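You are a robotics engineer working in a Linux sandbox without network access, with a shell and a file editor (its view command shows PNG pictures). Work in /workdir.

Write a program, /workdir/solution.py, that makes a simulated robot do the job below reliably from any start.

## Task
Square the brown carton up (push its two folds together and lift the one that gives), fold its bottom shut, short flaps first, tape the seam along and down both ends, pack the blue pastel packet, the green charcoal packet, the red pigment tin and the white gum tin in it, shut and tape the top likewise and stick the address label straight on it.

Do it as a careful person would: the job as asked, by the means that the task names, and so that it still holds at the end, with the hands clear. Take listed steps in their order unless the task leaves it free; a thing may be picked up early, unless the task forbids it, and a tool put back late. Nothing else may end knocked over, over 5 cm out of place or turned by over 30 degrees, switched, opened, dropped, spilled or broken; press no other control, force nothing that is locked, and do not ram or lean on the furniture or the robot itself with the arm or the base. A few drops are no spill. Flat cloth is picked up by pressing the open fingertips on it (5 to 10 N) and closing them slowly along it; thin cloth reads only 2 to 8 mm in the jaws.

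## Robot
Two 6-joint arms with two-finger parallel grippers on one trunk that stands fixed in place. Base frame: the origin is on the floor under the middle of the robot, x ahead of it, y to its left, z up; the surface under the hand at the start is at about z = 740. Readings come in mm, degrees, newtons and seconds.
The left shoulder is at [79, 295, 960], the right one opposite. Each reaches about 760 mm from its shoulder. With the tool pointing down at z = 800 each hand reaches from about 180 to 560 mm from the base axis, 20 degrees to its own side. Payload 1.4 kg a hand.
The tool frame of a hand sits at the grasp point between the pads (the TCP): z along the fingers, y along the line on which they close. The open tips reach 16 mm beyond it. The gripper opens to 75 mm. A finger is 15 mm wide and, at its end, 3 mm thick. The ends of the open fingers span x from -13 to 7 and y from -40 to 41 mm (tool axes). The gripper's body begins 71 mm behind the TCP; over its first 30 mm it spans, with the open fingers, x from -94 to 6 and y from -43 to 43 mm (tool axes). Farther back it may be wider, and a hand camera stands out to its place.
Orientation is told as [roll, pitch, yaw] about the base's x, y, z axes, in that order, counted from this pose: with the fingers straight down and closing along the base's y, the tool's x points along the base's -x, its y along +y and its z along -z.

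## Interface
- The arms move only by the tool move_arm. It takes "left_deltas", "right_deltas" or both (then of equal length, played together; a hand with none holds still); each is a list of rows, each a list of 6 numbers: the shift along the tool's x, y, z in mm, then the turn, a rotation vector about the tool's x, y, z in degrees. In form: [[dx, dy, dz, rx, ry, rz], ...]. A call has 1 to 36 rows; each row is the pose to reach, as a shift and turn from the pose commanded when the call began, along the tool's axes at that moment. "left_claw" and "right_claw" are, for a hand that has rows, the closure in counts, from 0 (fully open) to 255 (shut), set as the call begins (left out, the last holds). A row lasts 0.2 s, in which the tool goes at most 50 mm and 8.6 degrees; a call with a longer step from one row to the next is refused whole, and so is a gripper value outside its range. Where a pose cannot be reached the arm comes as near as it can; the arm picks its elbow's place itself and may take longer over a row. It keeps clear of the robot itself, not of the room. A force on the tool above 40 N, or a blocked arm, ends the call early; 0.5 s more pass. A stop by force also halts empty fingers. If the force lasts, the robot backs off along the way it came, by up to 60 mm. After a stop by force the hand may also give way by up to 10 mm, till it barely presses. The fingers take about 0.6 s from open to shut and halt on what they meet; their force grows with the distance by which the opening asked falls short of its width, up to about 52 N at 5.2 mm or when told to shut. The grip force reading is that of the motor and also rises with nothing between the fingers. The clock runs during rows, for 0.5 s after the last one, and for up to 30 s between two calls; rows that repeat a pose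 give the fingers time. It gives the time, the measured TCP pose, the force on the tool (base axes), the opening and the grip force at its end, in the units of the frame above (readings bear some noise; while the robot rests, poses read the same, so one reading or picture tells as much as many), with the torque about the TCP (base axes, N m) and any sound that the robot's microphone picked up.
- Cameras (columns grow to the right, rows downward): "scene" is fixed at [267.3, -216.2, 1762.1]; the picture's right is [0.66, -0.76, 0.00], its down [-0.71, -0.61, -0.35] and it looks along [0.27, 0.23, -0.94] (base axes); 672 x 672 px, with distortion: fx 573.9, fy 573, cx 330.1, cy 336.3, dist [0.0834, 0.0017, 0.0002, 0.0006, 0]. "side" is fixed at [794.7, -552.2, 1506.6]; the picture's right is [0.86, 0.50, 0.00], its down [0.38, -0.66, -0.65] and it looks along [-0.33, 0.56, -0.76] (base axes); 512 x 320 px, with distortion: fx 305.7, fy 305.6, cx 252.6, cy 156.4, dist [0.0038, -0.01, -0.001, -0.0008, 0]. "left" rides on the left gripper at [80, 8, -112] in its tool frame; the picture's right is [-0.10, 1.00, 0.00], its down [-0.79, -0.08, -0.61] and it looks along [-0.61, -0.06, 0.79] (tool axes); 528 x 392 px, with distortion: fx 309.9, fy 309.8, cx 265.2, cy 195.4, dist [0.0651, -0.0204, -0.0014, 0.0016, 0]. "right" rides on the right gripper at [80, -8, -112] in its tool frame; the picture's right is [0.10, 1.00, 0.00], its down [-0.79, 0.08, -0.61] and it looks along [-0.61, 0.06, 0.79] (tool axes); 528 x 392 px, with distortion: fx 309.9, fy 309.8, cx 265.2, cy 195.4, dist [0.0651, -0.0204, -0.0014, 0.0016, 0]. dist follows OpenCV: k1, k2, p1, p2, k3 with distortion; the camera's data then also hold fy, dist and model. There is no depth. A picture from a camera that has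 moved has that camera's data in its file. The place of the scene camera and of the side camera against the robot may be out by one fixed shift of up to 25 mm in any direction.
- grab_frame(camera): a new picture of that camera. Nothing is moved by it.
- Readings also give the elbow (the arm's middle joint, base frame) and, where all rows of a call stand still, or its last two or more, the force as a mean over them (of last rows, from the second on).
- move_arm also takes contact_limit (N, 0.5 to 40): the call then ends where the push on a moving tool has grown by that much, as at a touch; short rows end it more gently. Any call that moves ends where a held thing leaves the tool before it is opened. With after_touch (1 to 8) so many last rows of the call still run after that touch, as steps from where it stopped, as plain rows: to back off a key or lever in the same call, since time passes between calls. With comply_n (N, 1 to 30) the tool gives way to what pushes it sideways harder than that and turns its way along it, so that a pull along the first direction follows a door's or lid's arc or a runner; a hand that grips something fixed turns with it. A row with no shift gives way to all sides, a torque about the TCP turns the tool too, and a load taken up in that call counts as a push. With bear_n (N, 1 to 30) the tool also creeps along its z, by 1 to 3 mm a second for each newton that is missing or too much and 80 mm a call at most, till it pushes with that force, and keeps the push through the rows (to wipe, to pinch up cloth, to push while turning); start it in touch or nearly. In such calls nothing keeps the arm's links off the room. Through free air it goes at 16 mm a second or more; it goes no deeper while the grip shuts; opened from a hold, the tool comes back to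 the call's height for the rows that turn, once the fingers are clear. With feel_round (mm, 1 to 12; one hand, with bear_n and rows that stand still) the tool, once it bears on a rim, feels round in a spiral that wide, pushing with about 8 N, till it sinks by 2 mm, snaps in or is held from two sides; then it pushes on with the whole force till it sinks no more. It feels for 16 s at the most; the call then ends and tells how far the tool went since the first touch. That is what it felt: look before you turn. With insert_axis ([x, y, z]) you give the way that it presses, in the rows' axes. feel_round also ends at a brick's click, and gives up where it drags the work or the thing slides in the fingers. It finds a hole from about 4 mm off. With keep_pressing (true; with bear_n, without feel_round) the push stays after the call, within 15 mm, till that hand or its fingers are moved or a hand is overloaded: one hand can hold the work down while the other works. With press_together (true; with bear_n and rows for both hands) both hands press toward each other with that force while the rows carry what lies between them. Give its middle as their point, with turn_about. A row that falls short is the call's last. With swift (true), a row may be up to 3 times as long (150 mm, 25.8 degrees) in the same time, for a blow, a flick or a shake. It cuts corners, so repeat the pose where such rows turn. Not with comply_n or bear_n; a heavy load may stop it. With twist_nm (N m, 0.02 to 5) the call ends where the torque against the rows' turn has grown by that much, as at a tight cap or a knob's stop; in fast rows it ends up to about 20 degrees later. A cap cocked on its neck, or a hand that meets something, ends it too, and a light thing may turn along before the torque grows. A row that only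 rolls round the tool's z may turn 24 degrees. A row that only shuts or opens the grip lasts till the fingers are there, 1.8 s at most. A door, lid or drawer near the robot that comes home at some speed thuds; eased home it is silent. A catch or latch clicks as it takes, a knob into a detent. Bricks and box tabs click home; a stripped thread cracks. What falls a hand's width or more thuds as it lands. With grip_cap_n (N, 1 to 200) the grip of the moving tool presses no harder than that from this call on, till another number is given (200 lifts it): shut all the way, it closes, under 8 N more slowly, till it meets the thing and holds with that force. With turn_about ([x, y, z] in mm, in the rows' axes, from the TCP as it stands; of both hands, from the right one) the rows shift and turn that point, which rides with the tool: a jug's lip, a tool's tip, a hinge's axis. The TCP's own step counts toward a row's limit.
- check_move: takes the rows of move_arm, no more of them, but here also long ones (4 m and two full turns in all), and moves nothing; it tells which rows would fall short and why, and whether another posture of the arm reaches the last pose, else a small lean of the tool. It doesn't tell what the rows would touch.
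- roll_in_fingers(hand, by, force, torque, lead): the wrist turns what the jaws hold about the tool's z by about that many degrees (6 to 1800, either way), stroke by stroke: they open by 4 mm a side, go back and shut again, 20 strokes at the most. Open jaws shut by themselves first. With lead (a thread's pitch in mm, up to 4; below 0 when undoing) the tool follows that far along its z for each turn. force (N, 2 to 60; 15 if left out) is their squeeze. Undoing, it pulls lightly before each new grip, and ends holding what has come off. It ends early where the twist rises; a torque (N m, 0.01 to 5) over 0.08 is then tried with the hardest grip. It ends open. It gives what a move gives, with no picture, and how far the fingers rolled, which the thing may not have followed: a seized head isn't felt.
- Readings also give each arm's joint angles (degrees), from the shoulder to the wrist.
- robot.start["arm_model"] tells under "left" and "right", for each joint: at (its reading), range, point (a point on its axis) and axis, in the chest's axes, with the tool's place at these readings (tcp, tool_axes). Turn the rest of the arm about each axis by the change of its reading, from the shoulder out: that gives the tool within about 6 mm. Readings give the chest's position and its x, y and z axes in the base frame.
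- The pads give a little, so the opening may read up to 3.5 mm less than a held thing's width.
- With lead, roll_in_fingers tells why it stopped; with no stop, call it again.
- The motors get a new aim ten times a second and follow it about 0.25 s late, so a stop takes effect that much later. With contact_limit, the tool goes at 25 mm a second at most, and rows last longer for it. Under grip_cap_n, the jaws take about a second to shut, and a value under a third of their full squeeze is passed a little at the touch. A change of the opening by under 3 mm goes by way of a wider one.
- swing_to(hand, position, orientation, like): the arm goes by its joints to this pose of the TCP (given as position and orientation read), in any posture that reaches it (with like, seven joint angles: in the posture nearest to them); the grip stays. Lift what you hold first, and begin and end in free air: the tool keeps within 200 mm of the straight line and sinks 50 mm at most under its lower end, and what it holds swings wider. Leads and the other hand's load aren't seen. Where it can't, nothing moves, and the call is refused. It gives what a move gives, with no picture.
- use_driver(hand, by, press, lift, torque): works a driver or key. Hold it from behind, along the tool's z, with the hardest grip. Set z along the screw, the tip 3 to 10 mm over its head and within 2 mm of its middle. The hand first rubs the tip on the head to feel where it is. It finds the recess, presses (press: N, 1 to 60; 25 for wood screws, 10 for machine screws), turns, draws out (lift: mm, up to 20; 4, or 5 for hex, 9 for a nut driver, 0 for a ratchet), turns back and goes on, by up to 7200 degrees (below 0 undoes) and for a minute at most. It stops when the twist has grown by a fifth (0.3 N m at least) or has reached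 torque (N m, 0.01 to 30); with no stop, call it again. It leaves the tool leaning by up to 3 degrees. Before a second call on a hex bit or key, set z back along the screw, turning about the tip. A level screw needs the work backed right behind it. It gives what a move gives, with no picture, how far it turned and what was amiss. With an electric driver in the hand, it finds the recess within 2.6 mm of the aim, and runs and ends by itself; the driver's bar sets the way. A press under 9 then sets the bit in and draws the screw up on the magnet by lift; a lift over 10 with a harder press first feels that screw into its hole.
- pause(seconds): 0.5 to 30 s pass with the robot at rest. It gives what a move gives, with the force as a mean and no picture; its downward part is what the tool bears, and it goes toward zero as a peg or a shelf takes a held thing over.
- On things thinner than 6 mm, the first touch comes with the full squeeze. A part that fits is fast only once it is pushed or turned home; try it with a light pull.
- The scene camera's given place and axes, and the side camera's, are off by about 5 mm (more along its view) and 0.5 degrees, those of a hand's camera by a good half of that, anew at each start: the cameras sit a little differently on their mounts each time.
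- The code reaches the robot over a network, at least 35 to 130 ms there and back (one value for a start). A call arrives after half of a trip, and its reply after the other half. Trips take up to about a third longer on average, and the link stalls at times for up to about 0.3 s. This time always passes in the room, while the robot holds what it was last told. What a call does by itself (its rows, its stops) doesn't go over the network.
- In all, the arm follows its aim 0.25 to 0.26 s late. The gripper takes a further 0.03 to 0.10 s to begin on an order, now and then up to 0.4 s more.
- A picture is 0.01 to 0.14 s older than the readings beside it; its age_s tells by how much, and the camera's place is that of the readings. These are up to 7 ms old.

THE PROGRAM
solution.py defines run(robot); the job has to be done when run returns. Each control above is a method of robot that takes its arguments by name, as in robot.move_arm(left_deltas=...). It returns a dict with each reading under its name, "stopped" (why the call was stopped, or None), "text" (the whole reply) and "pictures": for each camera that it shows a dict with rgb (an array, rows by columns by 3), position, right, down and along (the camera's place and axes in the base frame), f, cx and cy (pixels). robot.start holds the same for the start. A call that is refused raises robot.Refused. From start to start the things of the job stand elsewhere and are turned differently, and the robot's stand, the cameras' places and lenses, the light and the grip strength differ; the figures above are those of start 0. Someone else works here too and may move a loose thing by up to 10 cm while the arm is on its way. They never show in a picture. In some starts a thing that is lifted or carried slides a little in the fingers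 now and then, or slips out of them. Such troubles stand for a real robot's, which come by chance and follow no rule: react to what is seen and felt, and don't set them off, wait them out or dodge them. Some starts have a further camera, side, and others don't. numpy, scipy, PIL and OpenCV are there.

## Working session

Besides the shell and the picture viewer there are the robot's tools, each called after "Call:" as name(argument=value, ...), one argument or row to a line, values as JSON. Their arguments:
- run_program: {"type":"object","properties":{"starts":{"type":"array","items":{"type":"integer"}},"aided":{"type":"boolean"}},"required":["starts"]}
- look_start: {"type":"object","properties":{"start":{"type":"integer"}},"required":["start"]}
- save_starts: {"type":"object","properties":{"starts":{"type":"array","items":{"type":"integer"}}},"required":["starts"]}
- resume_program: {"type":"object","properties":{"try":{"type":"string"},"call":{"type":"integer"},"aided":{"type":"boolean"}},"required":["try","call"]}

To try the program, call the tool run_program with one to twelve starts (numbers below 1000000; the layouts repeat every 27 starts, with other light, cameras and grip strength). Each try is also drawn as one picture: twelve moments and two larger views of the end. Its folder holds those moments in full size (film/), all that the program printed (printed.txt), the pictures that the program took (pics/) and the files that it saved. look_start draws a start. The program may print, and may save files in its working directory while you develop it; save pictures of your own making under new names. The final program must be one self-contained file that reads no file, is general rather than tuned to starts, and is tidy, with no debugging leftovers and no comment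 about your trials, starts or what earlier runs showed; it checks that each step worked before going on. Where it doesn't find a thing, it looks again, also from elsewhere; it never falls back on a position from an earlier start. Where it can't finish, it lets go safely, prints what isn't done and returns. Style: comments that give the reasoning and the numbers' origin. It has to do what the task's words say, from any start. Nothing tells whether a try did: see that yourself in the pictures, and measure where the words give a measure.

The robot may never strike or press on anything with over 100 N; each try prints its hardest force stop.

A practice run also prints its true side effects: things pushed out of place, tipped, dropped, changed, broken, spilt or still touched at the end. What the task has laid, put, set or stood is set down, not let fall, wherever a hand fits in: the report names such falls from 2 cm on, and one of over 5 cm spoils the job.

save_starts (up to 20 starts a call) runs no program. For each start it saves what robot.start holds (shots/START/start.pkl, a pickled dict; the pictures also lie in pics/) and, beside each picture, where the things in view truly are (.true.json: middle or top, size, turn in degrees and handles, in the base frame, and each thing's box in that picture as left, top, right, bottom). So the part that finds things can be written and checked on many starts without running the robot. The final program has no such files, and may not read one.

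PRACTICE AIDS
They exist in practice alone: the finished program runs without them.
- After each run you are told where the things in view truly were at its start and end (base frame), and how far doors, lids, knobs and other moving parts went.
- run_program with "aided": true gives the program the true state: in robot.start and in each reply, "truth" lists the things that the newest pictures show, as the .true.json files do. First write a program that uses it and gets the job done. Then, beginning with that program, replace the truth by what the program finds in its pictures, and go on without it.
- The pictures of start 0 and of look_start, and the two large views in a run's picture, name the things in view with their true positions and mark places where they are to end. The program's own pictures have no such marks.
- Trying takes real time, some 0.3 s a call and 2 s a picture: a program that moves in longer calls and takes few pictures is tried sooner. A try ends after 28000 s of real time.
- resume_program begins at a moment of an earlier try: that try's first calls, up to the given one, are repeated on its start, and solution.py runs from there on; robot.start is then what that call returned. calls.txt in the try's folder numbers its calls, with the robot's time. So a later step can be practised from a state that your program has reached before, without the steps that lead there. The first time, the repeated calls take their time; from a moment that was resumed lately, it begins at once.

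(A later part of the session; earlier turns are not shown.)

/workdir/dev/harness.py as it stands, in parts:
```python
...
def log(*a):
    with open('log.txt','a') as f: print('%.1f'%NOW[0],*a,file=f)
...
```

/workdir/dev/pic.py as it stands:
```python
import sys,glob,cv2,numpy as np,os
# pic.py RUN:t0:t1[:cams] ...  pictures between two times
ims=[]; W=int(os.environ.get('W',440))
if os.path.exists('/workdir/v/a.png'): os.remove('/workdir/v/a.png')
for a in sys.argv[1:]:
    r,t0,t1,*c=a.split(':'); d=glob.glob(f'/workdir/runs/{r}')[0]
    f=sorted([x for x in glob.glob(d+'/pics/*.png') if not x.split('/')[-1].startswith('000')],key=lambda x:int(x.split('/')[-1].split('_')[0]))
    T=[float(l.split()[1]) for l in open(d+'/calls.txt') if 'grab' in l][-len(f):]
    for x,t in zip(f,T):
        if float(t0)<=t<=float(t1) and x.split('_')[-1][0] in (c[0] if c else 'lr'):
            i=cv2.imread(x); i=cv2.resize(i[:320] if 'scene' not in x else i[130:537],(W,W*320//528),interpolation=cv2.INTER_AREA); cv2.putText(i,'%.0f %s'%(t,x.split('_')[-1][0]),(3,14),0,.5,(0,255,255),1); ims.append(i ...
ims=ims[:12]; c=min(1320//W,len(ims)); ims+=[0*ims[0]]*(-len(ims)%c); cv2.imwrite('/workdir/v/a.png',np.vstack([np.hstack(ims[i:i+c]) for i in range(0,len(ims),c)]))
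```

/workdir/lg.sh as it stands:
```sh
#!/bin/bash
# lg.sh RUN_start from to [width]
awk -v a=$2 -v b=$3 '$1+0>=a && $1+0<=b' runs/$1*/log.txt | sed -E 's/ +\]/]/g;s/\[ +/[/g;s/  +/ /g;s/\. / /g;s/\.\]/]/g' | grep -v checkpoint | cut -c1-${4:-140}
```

```bash
cd /workdir; cat src/85_gun.py src/87_taping.py
```

```text
# ---------------------------------------------------------------- handling the tape gun

# The gun's weight and its centre of gravity, and balls that cover its handle, roll and nose.
GUN_LOAD = 3.9, vec(-130, 48, 0)
GUN_BALLS = vec(*[(x, 33.5, 0, 19) for x in (-280, -250, -220)],
                *[(-107 + 36 * c, 60.5 + 36 * s, z, 20) for c, s in zip(*cs(np.arange(0, 360, 45))) for z in (-8, 8)],
                *[(x, y, z, 15) for x, y in ((0, 0), (-25, 15), (-50, 10)) for z in (-14, 14)])
HANDLE, GUN_JAWS = 21, 62
# Poses of the fingertips on the handle, as near to the roll as they fit.  The wrist can only hold the gun nose down
# with the camera toward the nose; where the gun is kept, it can mostly only take it the other way round.
TAPING_GRASP = vec(-190, 33.5, -18.5), about(1, -8) @ np.diag([1.0, -1, -1])
SHIFTING_GRASPS = [(vec(-200 - max(0, 22 - lean), 33.5, -18), about(1, -lean) @ DOWN) for lean in range(0, 56, 5)]


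def holding_gun(arm, grasp):
    """The arm with the gun in its fingers; from now on its goals are those of the roller."""
    place, axes = inverse(grasp)
    own = place + TIP, axes
    arm.point, arm.opening = own[0], HANDLE
    arm.load = GUN_LOAD[0], carried(own, GUN_LOAD[1])[0]
    arm.held = np.c_[carried(own, GUN_BALLS[:, :3]), GUN_BALLS[:, 3]]
    return arm


def gun_ease(scene, poses, grasp):
    """How well the empty right hand comes down to a grasp of the gun, lying at each of the poses."""
    places, axes = chained(poses, grasp)
    return np.min([ease(scene.body.arms["right"], places + up * Z, axes, scene.room("gun"), GUN_JAWS) for up in (0, 70)], 0)


def take_gun(scene, grasp):
    body = scene.body
    place, axes = chained(scene.things["gun"].pose, grasp)
    body.travel({"right": Goal(place + 70 * Z, axes)}, scene.room(), {"right": GUN_JAWS})
    place, axes = scene.hover("gun", "right", grasp, 70)
    body.move({"right": Goal(place + 45 * Z, axes)}, rows=2)
    body.settle("right")
    body.move({"right": Goal(place)}, step=9)
    body.grip("right", 0, rows=5, grip_cap_n=200)
    gun = scene.things.pop("gun")
    scene.gun_home, scene.in_hand["right"] = scene.gun_home or gun.pose, Held("gun", gun, grasp, HANDLE)
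    holding_gun(body.arms["right"], grasp)
    body.move({"right": Goal(gun.place + 14 * Z)}, step=5)
    scene.check_hold("right")


def put_gun(scene, pose):
    """Lower the gun from just above a pose on the table, and let it go."""
    body, axes = scene.body, pose[1] @ scene.in_hand["right"].grasp[1]
    body.move({"right": Goal(pose[0] + 14 * Z, axes)}, step=12)
    body.settle("right")
    body.move({"right": Goal(pose[0], axes)}, step=5)
    scene.check_hold("right")
    body.arms["right"].empty()
    body.move({"right": body.aim("right")}, rows=3)
    body.grip("right", GUN_JAWS)
    scene.things[scene.in_hand.pop("right").name] = Thing(gun_parts, pose)
    body.move({"right": Goal(body.aim("right").place + 70 * Z)}, step=14)
    scene.confirm("gun", "right")


def put_gun_back(scene):
    """Lay the gun down again where it was taken from."""
    _, gun, grasp, _ = scene.in_hand["right"]
    scene.body.travel({"left": ASIDE, "right": Goal(gun.place + 70 * Z, gun.axes @ grasp[1])}, scene.room())
    put_gun(scene, gun.pose)


def shift_gun(scene, poses, merit):
    """Move the gun, barely clear of the table, to the best of the poses that one grasp serves."""
    here = scene.things["gun"].pose
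    scores = [merit + gun_ease(scene, poses, grasp) + gun_ease(scene, (here[0][None], here[1][None]), grasp)
              for grasp in SHIFTING_GRASPS]
    g, k = best_of(scores, "move the gun")
    grasp, pose = SHIFTING_GRASPS[g], (poses[0][k], poses[1][k])
    take_gun(scene, grasp)
    scene.body.carry_low("right", Goal(pose[0], pose[1] @ grasp[1]), scene.room("gun"))
    put_gun(scene, pose)


def ready_gun(scene):
    """Lay the gun beside the carton's way, turned so that it can be taken for taping."""
    middles, axes = on_table(*grid(np.arange(240, 600, 12.0), np.arange(-660, -300, 12.0), np.arange(0, 100, 6.0)))
    poses = middles - axes @ GUN_LOAD[1] + GUN_HEIGHT * Z, axes
    centres, radii = carried(poses, GUN_BALLS[:, :3]), GUN_BALLS[:, 3]
    from_things = (free_plan([corners_of(part) for part in scene.parts("gun")])(centres) - radii).min(-1)
    from_zones = (free_plan(carton_zones(scene))(centres) - radii).min(-1)
    # The handle may stick out over the table's edge.
    spare = np.min([(from_things - 20) / 20, (from_zones - 30) / 90, (middles[:, 0] - scene.edges[0] - 60) / 30], 0)
    able = np.flatnonzero(spare > 0)
    merit = 2 * spare[able].clip(max=1) + 2 * gun_ease(scene, (poses[0][able], axes[able]), TAPING_GRASP)
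    merit -= norm(poses[0][able] - scene.things["gun"].place) / 400
    best = np.argsort(-merit)[:300]
    shift_gun(scene, (poses[0][able[best]], axes[able[best]]), merit[best])


def fetch_gun(scene):
    """Take the gun in the grasp for taping, and lift it."""
    for _ in range(3):
        place, axes = scene.things["gun"].pose
        if gun_ease(scene, (place[None], axes[None]), TAPING_GRASP)[0] > -0.7:
            take_gun(scene, TAPING_GRASP)
            return scene.body.move({"right": Goal(scene.in_hand["right"].thing.place + 70 * Z)}, step=12)
        ready_gun(scene)
    raise GiveUp("the gun could not be laid ready")


def held_gun_parts(pads, slip):
    """The gun in the taping grasp with the TCP at a pose, after it has slid and turned between the pads."""
    pose = chained(stepped(pads, slip), inverse(chained(TAPING_GRASP, (-TIP, np.eye(3)))))
    return gun_parts(pose, ()) + gun_underside_parts(pose, ())


def true_grasp(scene):
    """How the gun sits in the fingers, as the left camera shows it: its weight may have turned it between the pads."""
    arm, views = scene.body.arms["right"], []
    pads = arm.chain(scene.body.q("right"))[:2]
    gun = Thing(held_gun_parts, pads, np.zeros(6))
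    points = carried(gun.parts()[0].pose, vec((10, 0, 0), (-50, 0, 0), (-107, 110, 0), (-160, 40, 0), (-220, 33, 0)))
    for count in range(5):
        views.append(scene.look("left", points, distances=(260, 400), unlike=views))
        if count:
            found = scene.eyes.fit(gun, views, np.r_[np.zeros(6), 6, 2, 4, 2, 8, 1.5])
            if found.share > 0.5:
                return chained(inverse(found.parts()[0].pose), chained(pads, (TIP, np.eye(3))))
    raise GiveUp("the gun was not seen in the fingers")


# ---------------------------------------------------------------- taping

NOSE_DOWN = np.array([-Z, X, -Y]).T
# The roller's way round the carton: its place along the seam and over the carton's middle, the lean of the gun's
# handle toward the left end, and its push along the seam and up.  It has a radius of 12 mm and lays the tape where it
# presses with over 3 N.  The arm is too soft to follow an edge, so each push fades out toward a place just round it.
RollerKey = namedtuple("RollerKey", "along height lean push lift")
FIRST_HALF = [RollerKey(*key) for key in ((160, 10, -20, 0, 0), (141, 3, -20, 0, 0), (135.5, 2, -20, -5, 0),
                                          (135.5, 42, -15, -5, 0), (115, 69, -10, 0, 0), (103, 66, -8, 0, -6.5),
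                                          (-20, 66, 0, 0, -6.5))]
SECOND_HALF = [RollerKey(*key) for key in ((-60, 66, 22, 0, -6), (-92, 66, 46, 0, -5.5), (-141, 36, 50, 0, 0),
                                           (-135.5, 32, 50, 4.5, 0), (-135.5, 2, 50, 4.5, -1))]
# Tipped back up, the gun brings its blade on to the tape.
CUT, CLEAR = RollerKey(-135.5, 2, 28, 3, 0), RollerKey(-165, 10, 42, 0, 0)
# Where the left fingertips hold the flaps down: astride the seam, and then on the far flap alone.
ON_SEAM, HOLDING_PUSH, SIDE_PUSH = vec(-80, 0, HEIGHT / 2 + BOARD), 15, vec(-2.5, 0, -11)


def roller_goal(pose, key, grasp):
    """The right hand's goal for a key of the roller's way, with the carton at a pose."""
    place, axes = chained(pose, (vec(key.along, 0, key.height), about(1, -key.lean) @ NOSE_DOWN @ grasp[1]))
    return Goal(place, axes, pose[1] @ vec(key.push, 0, key.lift))


def seam_holds(pose):
    return [chained(pose, (ON_SEAM, about(1, -lean) @ DOWN)) for lean in (36, 30, 42, 24, 50)]


def choose_taping_spot(scene, lower):
    """Where the right hand can lead the gun along the whole seam while the left one holds the carton."""
    x, y, yaw = grid(np.arange(370, 540, 10.0), np.arange(-170, 20, 15.0), np.arange(-50, -25, 4.0))
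    spots, arms = on_table(x, y, yaw), scene.body.arms
    poses, others = standing(spots, 90, lower, (90, 90)).pose, scene.parts("carton", "gun", *GOODS)
    gunner, room = holding_gun(copy(arms["right"]), TAPING_GRASP), Room(others, Room.CLOSE_GUARD)
    rolling = np.min([ease(gunner, *roller_goal(poses, key, TAPING_GRASP)[:2], room, HANDLE)
                      for key in (*FIRST_HALF[::2], *SECOND_HALF[1::3], CUT, CLEAR)], 0)
    holding = np.max([ease(arms["left"], *hold, Room(others), 75) for hold in seam_holds(poses)], 0)
    outline = carried(spots, FOOTPRINT)
    spare = np.minimum(free_plan([corners_of(part) for part in others])(outline).min(-1) - 30,
                       outline[..., 0].min(-1) - scene.edges[0] + 30)
    # Near the middle, both hands also reach the long flaps and the end walls well.
    liking = -((x - 420) / 130) ** 2 - ((y + 70) / 80) ** 2 - ((yaw + 40) / 22) ** 2
    k = best_of(2 * rolling + holding + np.minimum(spare, 0) / 8 + liking, "tape the carton")
    return spots[0][k], spots[1][k]


def side_holds(scene, grasp):
    """Goals at which the shut left fingertips press on the far flap, clear of the gun's further way.

    The best comes first; each further one leaves more room between the right hand and the left arm.
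    """
    left, right, pose = *scene.body.arms.values(), scene.things["carton"].pose
    postures = np.array([right.joints(*roller_goal(pose, key, grasp)[:2])[0] for key in (FIRST_HALF[-1], *SECOND_HALF, CUT)])
    gunners, wrists = [right.balls(q) for q in postures], right.chain(postures)
    (axes, liking), alongs = cone(-Z, 76, 4000), np.arange(-90, 40, 30)
    places = carried(pose, vec(*[(along, 65, ON_SEAM[2]) for along in alongs]))
    # Held down near its middle, the carton is the least apt to turn.
    scores = np.array([ease(left, place, axes, scene.room(), touching=True) + liking / 2 - abs(along) / 150
                       for place, along in zip(places, alongs)])
    elbow_room = np.zeros(scores.shape)
    for place, score, room in zip(places, scores, elbow_room):
        able = np.isfinite(score)
        q, raised = (left.joints(place + up * Z, axes[able])[0] for up in (0, 25))
        down = left.balls(q, 0)
        gaps = np.min([ball_gap(left.balls(raised, 0), gunners[0]), *[ball_gap(down, gunner) for gunner in gunners]], 0)
        room[able] = cdist(left.chain(q).points[:, 2], wrists.place + wrists.axes @ vec(-44, 0, -81)).min(1)
        # The robot keeps a hand some 170 mm from the other arm's elbow.
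        score[able] += np.where(gaps > 8, np.minimum(gaps / 12, 3) + np.minimum(room[able] - 200, 0) / 20, -np.inf)
    while np.isfinite(scores).any():
        i, k = best_of(scores, "hold the carton beside the gun")
        yield Goal(places[i], axes[k], pose[1] @ SIDE_PUSH)
        scores[elbow_room < elbow_room[i, k] + 10] = -np.inf


def tape_seam(scene):
    """Run tape up the right end, along the seam and down the left end, and cut it."""
    body, arm = scene.body, scene.body.arms["right"]
    fetch_gun(scene)

    def roller(*keys):
        return [roller_goal(scene.things["carton"].pose, key, grasp) for key in keys]

    def roll(key, hold=None):
        """Go on to a key.  Gives the roller's place in the carton's axes."""
        goals = {"right": roller(key)[0]}
        if hold:
            # The left hand takes up much of the roller's push, which the table's friction alone would barely hold.
            goals["left"] = hold._replace(force=hold.force - goals["right"].force * vec(0.6, 0.6, 0.5))
        body.move(goals, step=8, rows=4)
        scene.check_hold("right")
        return carried(inverse(scene.things["carton"].pose), body.pose("right")[0])[0]

    def check_on_seam(place):
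        if abs(place[1]) > 18 or abs(place[2] - FIRST_HALF[-1].height) > 14:
            raise GiveUp("the roller is not on the seam")

    def let_go(hold):
        body.move({"left": [Goal(hold.place + 5 * Z), Goal(hold.place + 40 * Z)]}, rows=2)

    grasp = TAPING_GRASP
    body.travel({"right": roller(RollerKey(170, 105, -2, 0, 0))[0]}, scene.room())
    scene.check_hold("right")
    grasp = true_grasp(scene)
    scene.in_hand["right"] = scene.in_hand["right"]._replace(grasp=grasp)
    holding_gun(arm, grasp)
    carton = see_carton(scene, hands=("left", "left"))

    holds = seam_holds(carton.pose)
    hold = Goal(*holds[best_of([ease(body.arms["left"], place[None], axes[None], scene.room("carton"), 75)[0]
                                for place, axes in holds], "hold the seam")[0]], -HOLDING_PUSH * Z)
    body.travel({"left": Goal(hold.place + 80 * Z, hold.axes)}, scene.room(), {"left": 75})
    body.settle("left")
    scene.carton_doubts = [carton, folded(carton, LONG, 90)]
    body.move({"left": [Goal(hold.place + 42 * Z), Goal(hold.place + 20 * Z, None, -5 * Z), hold]}, rows=3)
    scene.things["carton"] = scene.carton_doubts[-1]

    body.move({"right": roller(RollerKey(175, 60, -15, 0, 0), FIRST_HALF[0])}, step=15)
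    body.settle("right")
    body.heard.clear()
    for key in FIRST_HALF[1:]:
        place = roll(key, hold)
        if key.push:
            # The roller feels where the end wall really is.
            slid = min(0, place[0] - key.along + 3) * scene.things["carton"].axes[:, 0]
            scene.things["carton"] = scene.things["carton"].changed(np.r_[slid, np.zeros(12)])
        if key.lift:
            check_on_seam(place)

    # While the roller keeps the flaps down, the left hand looks at the carton again and gets out of the gun's way.
    let_go(hold)
    carton = see_carton(scene, 8, 0, 0, ("left",))
    scene.carton_doubts = [carton]
    check_on_seam(carried(inverse(carton.pose), body.pose("right")[0])[0])
    body.grip("left", 0)
    for hold in side_holds(scene, grasp):
        body.travel({"left": Goal(hold.place + 25 * Z, hold.axes)}, scene.room())
        body.move({"left": [Goal(hold.place + 4 * Z), hold]}, rows=3)
        if body.allowed("right", roller(*SECOND_HALF, CUT, CLEAR)):
            break
        let_go(hold)
    else:
        hold = None
        scene.step_aside("left")
    for key in SECOND_HALF:
        roll(key)
    for lean in (CUT.lean, CUT.lean - 10, CUT.lean - 20):
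        if "snap" not in body.heard:
            roll(CUT._replace(lean=lean))
    roll(CLEAR)
    if hold:
        let_go(hold)
    put_gun_back(scene)


def tape_shows(scene, hand):
    """Whether tape lies along that hand's half of the seam and down its end: it is more orange than the board beside it."""
    carton, s, views = scene.things["carton"], SIDE[hand], []
    points = vec(*[(s * along, 0, HEIGHT / 2 + BOARD) for along in range(5, 116, 10)],
                 *[(s * (LENGTH / 2 + BOARD), 0, HEIGHT / 2 - down) for down in range(6, 27, 4)])
    on_top, (taped, bare) = np.arange(len(points)) < 12, np.zeros((2, len(points)), bool)
    # Aimed low and a little into the end wall, the camera has to come round to face it.
    aims = carried(carton.pose, points - np.outer(~on_top, vec(8 * s, 0, 30)))
    scene.step_aside(other(hand))
    for _ in range(5):
        views.append(view := scene.look(hand, aims[~taped], distances=(220, 360), unlike=views))
        found, camera = scene.eyes.fit(carton, [view], sliding(carton, 4, 2)), scene.eyes.camera(view)
        pixels, depth = view.project(camera, carried(found.pose, points[:, None] + np.outer(np.arange(-54, 55, 9), Y)))
        warm = np.where(view.shows(pixels, depth), tones(view.sample(view.image, pixels)[..., :3])[1], np.nan)
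        # The tape is 48 mm wide, so it covers the seam well with its middle up to 18 mm to either side.
        stands_out = np.array([warm[:, k - 1:k + 2].min(1) - (warm[:, k - 4] + warm[:, k + 4]) / 2 for k in range(4, 9)])
        facing = unit(carried(inverse(found.pose), camera[0])[0] - points[-1])[0] * s
        # Its redness stands out by about 0.5 in the light, and by much less on a wall in the shade.
        taped |= (stands_out > np.where(on_top, 0.2, 0.06)).any(0) & (on_top | (facing > 0.15))
        bare = (bare | on_top | np.isfinite(stands_out).all(0) & (facing > 0.3)) & ~taped
        if min(taped[on_top].mean(), taped[~on_top].mean()) > 0.8:
            break
    return bare[on_top].mean() < 0.2 and bare[~on_top].mean() < 0.6
```

```bash
cd /workdir; awk '$1>405&&$1<440' runs/069_start1/moves.txt | cut -c1-200; ./lg.sh 069_start1 380 440 200; echo; awk '$1>564&&$1<585' runs/069_start1/moves.txt | cut -c1-200; echo;  awk '$1>719&&$1<735' runs/069_start1/moves.txt | cut -c1-200; echo; awk '$1>494&&$1<512' runs/069_start14/moves.txt | cut -c1-200; echo;  awk '$1>648&&$1<664' runs/069_start14/moves.txt | cut -c1-200; python dev/pic.py 069_start1:590:631 069_start14:520:560
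```

```text
407.4 travel<look L 505,-79,1216 e -2,0,5 F 0,0,1 ft -4,5,-5 o 0 lag 8;
409.9 travel<look L 456,-134,1226 e 0,-2,1 F -2,1,0 ft 0,0,2 o 0 lag 13;
413.3 travel<look L 364,114,1087 e -1,-2,4 F 1,1,-1 ft 2,-3,1 o 0 lag 10;
415.9 travel<look L 259,-48,1095 e 0,-1,0 F -2,1,2 ft 1,5,-4 o 0 lag 4;
419.8 travel<tape_seam L 370,-13,1010 e 2,2,0 F 0,-1,1 ft 4,-4,2 o 75 lag 9;
420.8 settle<tape_seam L 367,-18,1011 e -1,-4,0 F -1,0,1 ft 2,-2,1 o 75 lag 9;
421.9 settle<tape_seam L 368,-13,1012 e -1,1,1 F -2,2,4 ft -1,0,-3 o 75 lag 15;
422.9 settle<tape_seam L 370,-15,1011 e 2,0,0 F 0,0,1 ft 4,-4,2 o 75 lag 7;
425.4 tape_seam<tape_shut L 364,-10,927 e -4,5,-4 F 2,-2,-17 ft 0,-1,17 o 74 lag 87;
429.1 tape_seam<tape_shut R 538,-174,863 e 0,0,0 F -1,0,-3 ft -7,1,-8 o 22 lag 0;
430.4 draw_back<recover L 367,-12,934 e 0,0,1 F 2,-3,-5 ft -1,2,7 o 75 lag 11; R 552,-173,887 e 15,1,24 F -2,-1,1 ft 8,-2,0 o 22 lag 21;
431.6 grip<draw_back L 368,-12,934 e 0,0,1 F 2,-3,-5 ft 0,1,7 o 75 lag 11;
434.1 draw_back<recover L 354,2,1018 e 3,-1,-4 F -2,1,3 ft 4,-2,1 o 75 lag 10; R 543,-169,1013 e 4,2,22 F -1,0,-2 ft 6,-1,1 o 22 lag 23;
385.1 fit 1 share 0.72 [664.7 -554.1 769] 30.5 moved [-0.9 -4.1 0] 
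409.9 fit 2 share 0.57 [592.7 -201.3 1162.1] -151.8 moved [0 0 0] [2.4 0.5 5.5 1.4 -15.9 -1]
415.9 fit 2 share 0.67 [429.2 -67.1 876.5] -40.8 moved [-1 -1.1 0] [87.5 0 0 0 0 50.9 99.3 52.4 98]
429.1 STOP stopped in row 13 (right hand): the arm was blocked; the commanded pose is now the measured one [] [array([46., 13., 0., 101., 28., 91., 4]), array([-7., 50., 0., 39., 47., 34., -20])]
429.1 ! tape_seam a move was stopped: stopped in row 13 (right hand): the arm was blocked; the commanded pose is now the measured one
429.1 > recover
435.0 agree left True [0 -0.6 0.1 -0.1 0.1 0.1] [0 0.3 -0.1 -0.5 0.7 0.8]
435.9 agree right True [0.2 0.2 -1.1 1.1 0.1 0.1] [-0.3 -4.2 3.1 -4.1 -1.7 0.9]
380.9 heard rip, rip
380.9 R 411,-64,934 e 0,-7,-9 F 1,1,-7 L 360,-21,930 e -5,-2,0 F 1,-2,-14 | c 426,-69,876 hd -40 up 0,-100,0 bbf=90 fbf=90 lbf=98 lw=88 rbf=98
387.5 fit 1 share 0.54 [427.1 -69.4 876.5] -39.9 moved [0.8 0.8 0] [88.2 0 0 0 0 90 96.7 90 98.3]
387.5 fit 1 share 0.45 [427.2 -68.7 876.5] -39.9 moved [-0 2.2 0] [88.2 0 0 0 0 50.3 96.7 50.2 98.3]
387.5 fit 1 share 0.54 [427.4 -69.5 876.5] -39.9 moved [0.2 1.4 0] [88.2 0 0 0 0 90 96.7 90 98.3]
397.1 allowed True [20 58 46 78 43 94]
398.7 heard rip
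398.7 R 372,-31,934 e -9,0,-8 F 0,-1,-3 | c 427,-70,876 hd -40 up 0,-100,0 bbf=90 fbf=90 lbf=98 lw=88 rbf=98 rw=88
400.4 heard rip
400.4 R 351,-12,936 e -5,-2,-7 F 0,0,-3 | c 427,-70,876 hd -40 up 0,-100,0 bbf=90 fbf=90 lbf=98 lw=88 rbf=98 rw=88
402.7 heard rip
402.7 R 323,21,920 e 4,0,8 F -2,0,2 | c 427,-70,876 hd -40 up 0,-100,0 bbf=90 fbf=90 lbf=98 lw=88 rbf=98 rw=88
404.4 heard rip
404.4 R 330,13,916 e 6,-5,8 F 7,-1,-1 | c 427,-70,876 hd -40 up 0,-100,0 bbf=90 fbf=90 lbf=98 lw=88 rbf=98 rw=88
405.9 heard rip
405.9 R 328,11,884 e 4,-6,6 F 1,-3,1 | c 427,-70,876 hd -40 up 0,-100,0 bbf=90 fbf=90 lbf=98 lw=88 rbf=98 rw=88
407.6 heard snap
407.6 R 325,17,880 e 1,0,1 F 4,0,-4 | c 427,-70,876 hd -40 up 0,-100,0 bbf=90 fbf=90 lbf=98 lw=88 rbf=98 rw=88
409.1 R 300,40,887 e -1,3,0 F -3,-2,4 | c 427,-70,876 hd -40 up 0,-100,0 bbf=90 fbf=90 lbf=98 lw=88 rbf=98 rw=88
420.6 > put_gun
431.4 fit 1 share 0.65 [680.5 -512.8 769] 34.0 moved [6.2 0.9 0] 
438.6 fit 2 share 0.66 [427.7 -70.4 876.5] -39.8 moved [0.3 -0.9 0] [87.8 0 0 0 0 87.1 96.9 87.6 99.2]
390.9 fit 2 share 0.69 [426.4 -63.4 876.5] -41.5 moved [-1.6 0.9 0] [87.7 0 0 0 0 51.3 111 53.1 112.7]
390.9 fit 2 share 0.68 [426.4 -63.4 876.5] -41.5 moved [-1.6 0.9 0] [87.7 0 0 0 0 51.1 110.9 53.1 109.6]
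390.9 fit 2 share 0.69 [426.4 -63.4 876.5] -41.5 moved [-1.6 0.9 0] [87.7 0 0 0 0 51.3 111 53.1 99.2]
390.9 fit 2 share 0.63 [425.5 -63.4 876.5] -41.5 moved [-2.6 0.9 0] [87.9 0 0 0 0 51.2 101.3 42 99.6]
390.9 fold the long bottom flaps | c 430,-65,876 hd -42 up 0,-100,0 bbf=53 fbf=51 lbf=102 lw=88 rbf=100 rw=88
390.9 > tape_seam
390.9 > ready_gun
390.9 > take_gun
397.2 fit 1 share 0.82 [620.1 -562.4 769] 9.8 moved [0.9 -0.6 0] 
408.9 > put_gun
419.6 fit 1 share 0.80 [618.3 -562.1 769] 30.5 moved [1.7 2.4 0] 
419.6 > take_gun
425.4 fit 1 share 0.75 [617.4 -564.7 769] 30.3 moved [-0.8 -2.6 0] 

564.6 tape_seam<tape_shut L 465,-15,931 e -6,2,0 F 0,-1,-9 ft 0,0,8 o 0 lag 50;
566.6 roll<tape_seam R 378,-26,937 e -6,0,-6 F -2,-2,-2 ft 3,3,3 o 22 lag 19;
568.4 roll<tape_seam R 358,-7,941 e -1,-2,-2 F -2,-1,-2 ft 0,0,3 o 22 lag 14;
570.8 roll<tape_seam R 326,30,920 e 4,3,8 F -3,-1,4 ft 1,-3,-4 o 22 lag 31;
572.4 roll<tape_seam R 338,9,914 e 12,-14,5 F 3,-2,2 ft -3,5,-4 o 22 lag 35;
574.0 roll<tape_seam R 335,4,882 e 8,-19,3 F -1,-3,3 ft -2,0,-2 o 22 lag 23;
575.8 roll<tape_seam R 333,12,880 e 7,-12,2 F 4,1,-5 ft -1,5,-2 o 22 lag 23;
577.4 roll<tape_seam R 301,46,884 e -3,3,-2 F -2,-1,4 ft 0,-4,-6 o 22 lag 40;
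579.0 let_go<tape_seam L 479,-22,969 e 8,-5,-2 F -4,3,1 ft -10,2,-2 o 0 lag 10;

719.1 tape_seam<tape_shut L 473,-18,928 e -1,3,-2 F 1,-1,-14 ft 5,0,16 o 0 lag 79;
721.0 roll<tape_seam R 378,-35,934 e -9,0,-8 F -1,-2,-2 ft 2,1,4 o 22 lag 14;
722.8 roll<tape_seam R 358,-14,938 e -4,1,-5 F -2,-2,-2 ft 0,1,2 o 22 lag 10;
725.2 roll<tape_seam R 324,19,913 e 0,4,0 F -3,-2,4 ft 1,-6,-6 o 22 lag 40;
726.8 roll<tape_seam R 337,5,916 e 10,-7,8 F 4,-2,0 ft -3,7,-3 o 22 lag 34;
728.6 roll<tape_seam R 334,1,883 e 6,-10,4 F 0,-4,2 ft -3,3,-1 o 22 lag 26;
730.4 roll<tape_seam R 331,7,881 e 4,-4,3 F 5,1,-4 ft -2,0,-9 o 22 lag 48;
732.0 roll<tape_seam R 300,38,884 e -4,9,-2 F -2,-2,4 ft 0,-4,-6 o 22 lag 43;
734.0 let_go<tape_seam L 479,-18,968 e 5,3,-3 F 0,1,0 ft -8,1,-2 o 0 lag 10;

494.5 tape_seam<tape_shut L 399,48,928 e -6,0,-2 F -1,0,-9 ft 2,0,11 o 0 lag 56;
496.3 roll<tape_seam R 376,-19,935 e -6,1,-8 F 1,0,-6 ft 1,1,3 o 22 lag 20;
498.0 roll<tape_seam R 357,-1,939 e -2,-2,-3 F -2,-1,-2 ft 0,0,4 o 22 lag 11;
500.3 roll<tape_seam R 322,41,914 e -1,7,1 F -3,-1,4 ft 0,-4,-6 o 22 lag 32;
502.0 roll<tape_seam R 338,20,918 e 11,-11,9 F 5,-2,0 ft -3,7,-4 o 22 lag 32;
503.4 roll<tape_seam R 332,15,883 e 5,-16,4 F 1,-3,2 ft -1,3,-2 o 22 lag 24;
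505.1 roll<tape_seam R 332,24,881 e 5,-7,3 F 4,0,-4 ft -1,5,-2 o 22 lag 24;
506.6 roll<tape_seam R 302,59,884 e -4,8,-2 F -2,-2,4 ft 0,-5,-5 o 22 lag 37;
508.1 let_go<tape_seam L 403,44,975 e -1,-4,5 F -1,1,1 ft 0,-1,-2 o 0 lag 15;

649.1 tape_seam<tape_shut L 468,-15,927 e -2,1,-3 F 0,1,-9 ft -2,-1,9 o 0 lag 67;
650.9 roll<tape_seam R 374,-28,932 e -8,-3,-11 F -2,-2,-2 ft 1,3,4 o 22 lag 13;
652.6 roll<tape_seam R 356,-8,935 e -1,-5,-7 F -4,-2,-1 ft 0,0,2 o 22 lag 9;
654.9 roll<tape_seam R 322,32,914 e 1,3,2 F -4,-1,4 ft 0,-4,-4 o 22 lag 34;
656.6 roll<tape_seam R 335,15,914 e 10,-10,5 F 5,-2,0 ft -3,7,-4 o 22 lag 34;
658.1 roll<tape_seam R 333,12,883 e 8,-13,5 F -2,-4,3 ft -2,2,-1 o 22 lag 24;
659.8 roll<tape_seam R 329,21,876 e 4,-4,-2 F 1,-2,-1 ft -2,5,-3 o 22 lag 25;
661.3 roll<tape_seam R 303,49,883 e 0,4,-3 F -4,-3,5 ft 0,-4,-5 o 22 lag 40;
663.0 let_go<tape_seam L 473,-16,973 e 3,0,2 F -2,2,1 ft -7,0,-1 o 0 lag 4;
```

View /workdir/v/a.png

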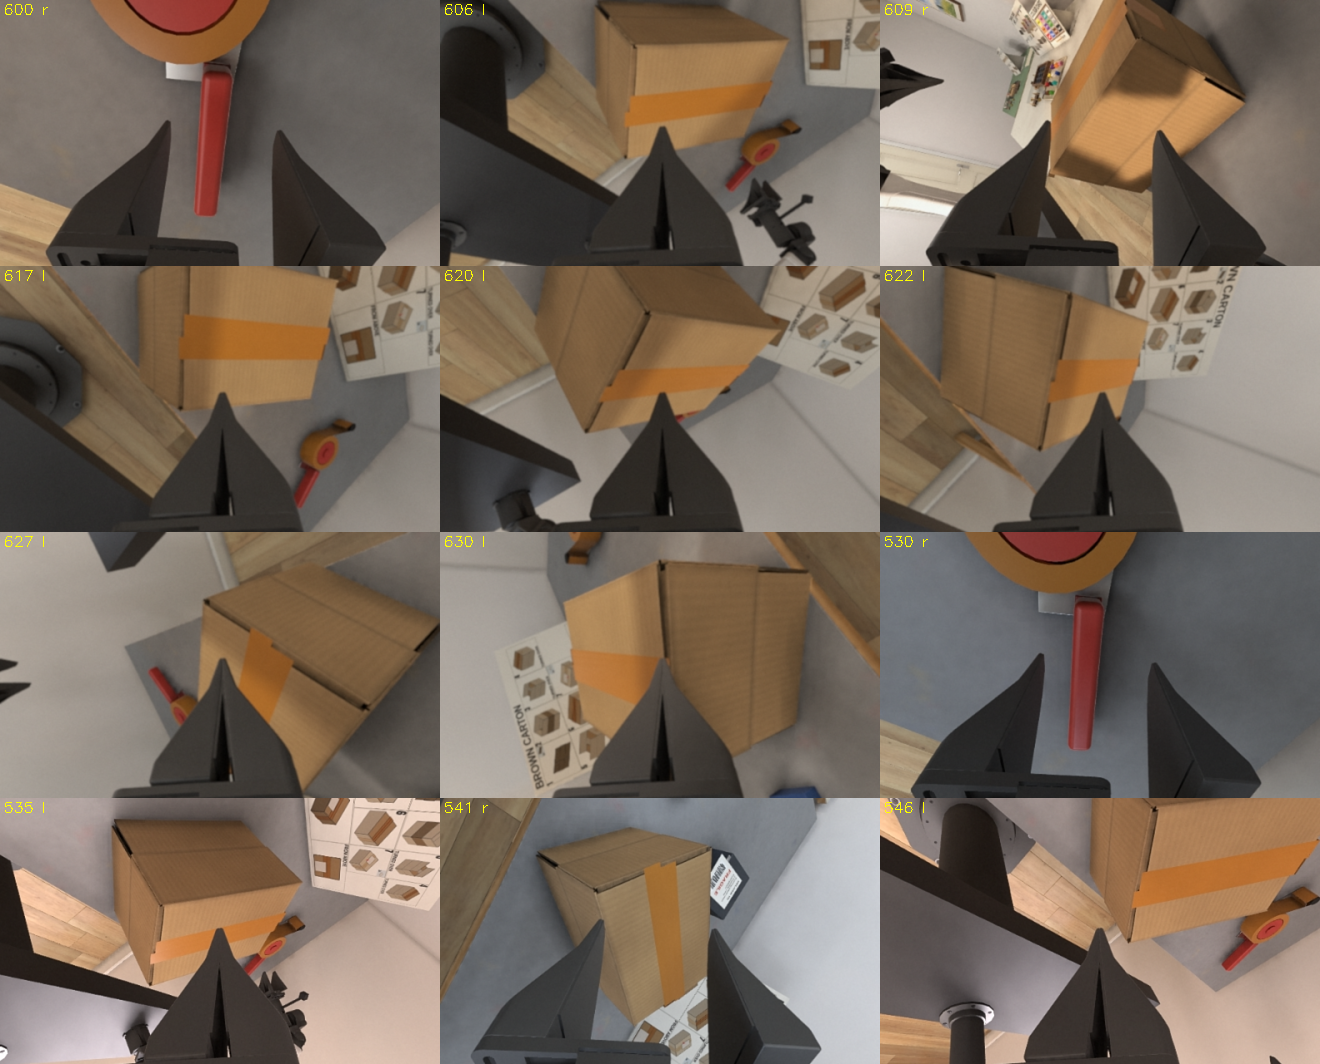

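```bash
cd /workdir; cat > dev/t10.py <<'E'
import re,sys,glob,numpy as np
for d in sorted(glob.glob('/workdir/runs/06[79]_start*')+glob.glob('/workdir/runs/07*_start*')):
    if len(sys.argv)>1 and not any(a in d for a in sys.argv[1:]): continue
    L=open(d+'/log.txt').read().split('\n'); on=False; heard={}
    for l in L:
        w=l.split()
        if len(w)>1 and w[1]=='heard': heard[w[0]]=''.join(x[0] for x in w[2:])
        if ' allowed True' in l: on=True; out=[]; c0=None; t0=w[0]; continue
        m=re.match(r'(\S+) R (\S+) e (\S+) F (\S+) \| c (\S+) hd (\S+)',l)
        if on and m:
            p,e,F,c=(np.array(m[k].split(','),float) for k in(2,3,4,5)); a=np.radians(float(m[6])); u=np.array([np.cos(a),np.sin(a),0])
            c0=c if c0 is None else c0
            out.append('%4.0f/%3.0f e%3.0f F%2.0f c%2.0f %-2s'%((p-c)@u,p[2]-c[2],e@u,F@u,(c-c0)@u,heard.get(m[1],'')))
        if on and 'put_gun' in l: on=False; print(d.split('/')[-1].replace('_start','/').ljust(6),t0.split('.')[0].rjust(4),'|'.join(out[2:6]))
E
python dev/t10.py
```

```text
067/16  390 
067/16 1020 
067/18  513 
067/18 1040 
067/19  552 
067/19 1095 
067/20  418 
067/20 1059 
067/21  492 
067/21 1045 
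067/22  432 
067/23  469 
067/5   521 
069/1   564 
069/1   719 
069/1  1273 
069/11  397 
069/11  953 
069/14  494 
069/14  649 
069/14 1189 
069/22  439 
069/22  953 
069/23  478 
069/23  990 
069/5   521 
069/5  1048 
069/7   450 
069/7  1348 
069/8   523 
069/8   999 
```

```bash
cd /workdir; ./lg.sh 069_start1 560 582 200; awk '$1>564&&$1<582' runs/069_start1/log.txt | head -3 | cat -A | cut -c1-150
```

```text
564.6 allowed True [19 58 47 77 38 90]
566.6 heard rip
566.6 R 378,-26,937 e -6,0,-6 F -2,-2,-2 | c 440,-68,876 hd -41 up 0,-100,0 bbf=90 fbf=90 lbf=98 lw=88 rbf=100 rw=88
568.4 heard rip
568.4 R 358,-7,941 e -1,-2,-2 F -2,-1,-2 | c 440,-68,876 hd -41 up 0,-100,0 bbf=90 fbf=90 lbf=98 lw=88 rbf=100 rw=88
570.8 heard rip
570.8 R 326,30,920 e 4,3,8 F -3,-1,4 | c 440,-68,876 hd -41 up 0,-100,0 bbf=90 fbf=90 lbf=98 lw=88 rbf=100 rw=88
572.4 R 338,9,914 e 12,-14,5 F 3,-2,2 | c 447,-74,876 hd -39 up 0,-100,0 bbf=90 fbf=90 lbf=98 lw=88 rbf=100 rw=88
574.0 R 335,4,882 e 8,-19,3 F -1,-3,3 | c 447,-74,876 hd -39 up 0,-100,0 bbf=90 fbf=90 lbf=98 lw=88 rbf=100 rw=88
575.8 heard snap
575.8 R 333,12,880 e 7,-12,2 F 4,1,-5 | c 447,-74,876 hd -39 up 0,-100,0 bbf=90 fbf=90 lbf=98 lw=88 rbf=100 rw=88
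577.4 R 301,46,884 e -3,3,-2 F -2,-1,4 | c 447,-74,876 hd -39 up 0,-100,0 bbf=90 fbf=90 lbf=98 lw=88 rbf=100 rw=88
566.7 agree right True [0 0 0.1 0 0.1 0] [0 0.4 -0.2 -0.5 0.8 0.4]
568.8 agree left True [0.7 -0.7 0 0.4 0 -0.2] [-0.9 0.3 1.8 0.4 1 2.3]
572.8 fit 1 share 0.85 [500.1 324.9 740] 3.0 moved [6.1 0.9 0] 
572.8 > pack blue packet
577.2 fit 1 share 0.94 [501.5 325.4 740] 2.6 moved [1.4 0.5 0] 
565.6 > tape_seam
565.6 > take_gun
569.6 fit 1 share 0.77 [623.8 -568.6 769] 27.6 moved [1.4 -1.6 0] 
564.6 allowed True [19. 58. 47. 77. 38. 90.]$
566.6 heard rip$
566.6  R 378,-26,937 e -6,0,-6 F -2,-2,-2 | c 440,-68,876 hd -41 up 0,-100,0 bbf=90 fbf=90 lbf=98 lw=88 rbf=100 rw=88$
```

```bash
cd /workdir; cat lg.sh; sed -i "s/(\\\\S+) R (/(\\\\S+) +R (/" dev/t10.py; python dev/t10.py
```

```text
#!/bin/bash
# lg.sh RUN_start from to [width]
awk -v a=$2 -v b=$3 '$1+0>=a && $1+0<=b' runs/$1*/log.txt | sed -E 's/ +\]/]/g;s/\[ +/[/g;s/  +/ /g;s/\. / /g;s/\.\]/]/g' | grep -v checkpoint | cut -c1-${4:-140}
067/16  390 -134/ 44 e  5 F-2 c 0 r |-124/ 43 e 10 F 6 c 0   |-124/ 14 e  9 F 3 c 0 r |-132/  5 e  1 F 3 c 0 s 
067/16 1020 -144/ 42 e -3 F-1 c 0   |-123/ 43 e 11 F 6 c 0 r |-123/ 11 e 12 F 2 c 0 r |-131/  5 e  4 F 4 c 0 s 
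067/18  513 -133/ 41 e  3 F-1 c 0   |-121/ 45 e  9 F 4 c 0 r |-120/ 14 e 11 F 5 c 0 r |-127/  3 e  3 F 3 c 0 rs
067/18 1040 -130/ 39 e  2 F-1 c 0 r |-123/ 39 e  4 F 6 c 0 r |-122/  9 e  6 F 6 c 0 r |-129/  6 e -2 F 4 c 0 rs
067/19  552 -117/ 39 e  4 F-3 c 0   |-104/ 37 e 13 F 5 c 0 r |-104/  5 e 12 F 2 c 0 r |-110/  1 e  5 F 3 c-0 s 
067/19 1095 -112/ 37 e  5 F-2 c 0 r |-103/ 38 e  8 F 6 c 0 r |-105/  6 e  7 F 3 c 0 r |-111/  3 e  1 F 5 c 0 srs
067/20  418 -125/ 43 e  4 F-1 c 0 r |-118/ 38 e  5 F 5 c 0 r |-119/  7 e  6 F 4 c 1 r |-124/  1 e -0 F 3 c 1 s 
067/20 1059 -124/ 43 e  5 F-1 c 0   |-116/ 44 e  6 F 6 c 0 r |-116/ 12 e  6 F 3 c 0 r |-125/ -1 e -2 F 4 c 0 rsrs
067/21  492 -139/ 41 e  2 F-1 c 0 r |-124/ 41 e 11 F 5 c 0 r |-125/  9 e 11 F 3 c 0 r |-134/  2 e  2 F 2 c 0 s 
067/21 1045 -140/ 42 e  0 F-1 c 0 r |-123/ 44 e 10 F 5 c 0 r |-122/ 12 e 11 F 5 c 0 r |-131/  5 e  3 F 3 c 0 rs
067/22  432 -137/ 42 e  5 F-2 c-1 r |-128/ 41 e 15 F 5 c 6   |-128/ 10 e 16 F 2 c 7 r |-135/  2 e  9 F 2 c 7 s 
067/23  469 -124/ 40 e -1 F-1 c 0 r |-109/ 40 e  8 F 5 c 0   |-110/  9 e  8 F 4 c 0 r |-118/  3 e  1 F 3 c 0 s 
067/5   521 -128/ 41 e  1 F-1 c 0   |-115/ 42 e 15 F 4 c 7   |-116/ 10 e 14 F 2 c 7 sr|-161/  7 e -1 F 0 c 7   
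069/1   564 -150/ 44 e  1 F-2 c 0 r |-137/ 38 e 18 F 4 c 9   |-136/  6 e 18 F 1 c 9   |-143/  4 e 13 F 2 c 9 s 
069/1   719 -154/ 37 e -3 F-1 c 0 r |-135/ 40 e 12 F 4 c 0   |-135/  7 e 11 F 3 c 0 r |-141/  5 e  6 F 3 c 0 s 
069/1  1273 -150/ 43 e -1 F-1 c 0 r |-136/ 40 e  8 F 7 c 0   |-136/  8 e  8 F 3 c 0 r |-143/  7 e  2 F 4 c 0 s 
069/11  397 -138/ 44 e  3 F-2 c 0 r |-128/ 40 e  8 F 6 c 0 r |-128/  8 e  7 F 3 c 0 r |-134/  4 e  1 F 3 c 0 s 
069/11  953 -135/ 49 e  5 F-1 c 0 r |-127/ 40 e  8 F 6 c 0 r |-127/  8 e  8 F 3 c 0 r |-134/  4 e  1 F 4 c 0 s 
069/14  494 -152/ 38 e -5 F-2 c 1 r |-126/ 42 e 16 F 5 c 1   |-127/  7 e 14 F 3 c 1   |-133/  5 e  8 F 3 c 1 s 
069/14  649 -146/ 38 e -1 F-2 c 0 r |-125/ 38 e 14 F 5 c 0   |-124/  7 e 15 F 1 c 0 r |-133/  0 e  6 F 2 c 0 s 
069/14 1189 -143/ 41 e  1 F-1 c 0 r |-131/ 37 e  8 F 7 c 0   |-129/  7 e  9 F 6 c 0 r |-137/  8 e  2 F 3 c 0 srs
069/22  439 -141/ 41 e  4 F-2 c 0 r |-131/ 41 e  9 F 5 c 0 r |-131/ 10 e  8 F 3 c 0 r |-140/  5 e -1 F 3 c 0 s 
069/22  953 -139/ 43 e  5 F-2 c 0   |-133/ 42 e  7 F 6 c 0 r |-132/  8 e  6 F 3 c 0 r |-139/  7 e  0 F 4 c 0 srs
069/23  478 -127/ 43 e  0 F-1 c 0 r |-114/ 42 e  9 F 5 c 0 r |-115/ 11 e  8 F 3 c 0 r |-123/  4 e -0 F 3 c 0 s 
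069/23  990 -126/ 42 e  1 F-2 c 0   |-115/ 43 e  7 F 6 c 0 r |-115/  9 e  6 F 3 c 0 r |-122/  4 e -2 F 5 c 0 s 
069/5   521 -131/ 39 e  1 F-1 c 0 r |-119/ 41 e  8 F 7 c 0   |-120/  7 e 14 F 4 c 9 r |-127/  2 e  8 F 2 c 9 s 
069/5  1048 -133/ 42 e  0 F-1 c 0   |-118/ 41 e 10 F 7 c 0   |-118/  8 e 10 F 3 c 0 r |-126/  3 e  2 F 5 c 0 s 
069/7   450 -147/ 38 e  1 F-1 c 0   |-128/ 47 e 14 F 5 c 0 r |-130/ 10 e 13 F 3 c 0 r |-139/  4 e  4 F 3 c 0 s 
069/7  1348 -146/ 41 e -2 F-1 c 0 r |-127/ 45 e 11 F 5 c 0   |-127/ 11 e 12 F 3 c 0 r |-136/  1 e  2 F 3 c 0 s 
069/8   523 -138/ 40 e  2 F-2 c 0   |-130/ 42 e  4 F 6 c 0 r |-130/  8 e  4 F 3 c 0 r |-139/  5 e -5 F 4 c 0 rs
069/8   999 -135/ 43 e  2 F-1 c 0 r |-129/ 40 e  4 F 6 c 0 r |-128/  8 e  4 F 3 c 0 r |-135/  2 e -3 F 4 c 0 srs
```

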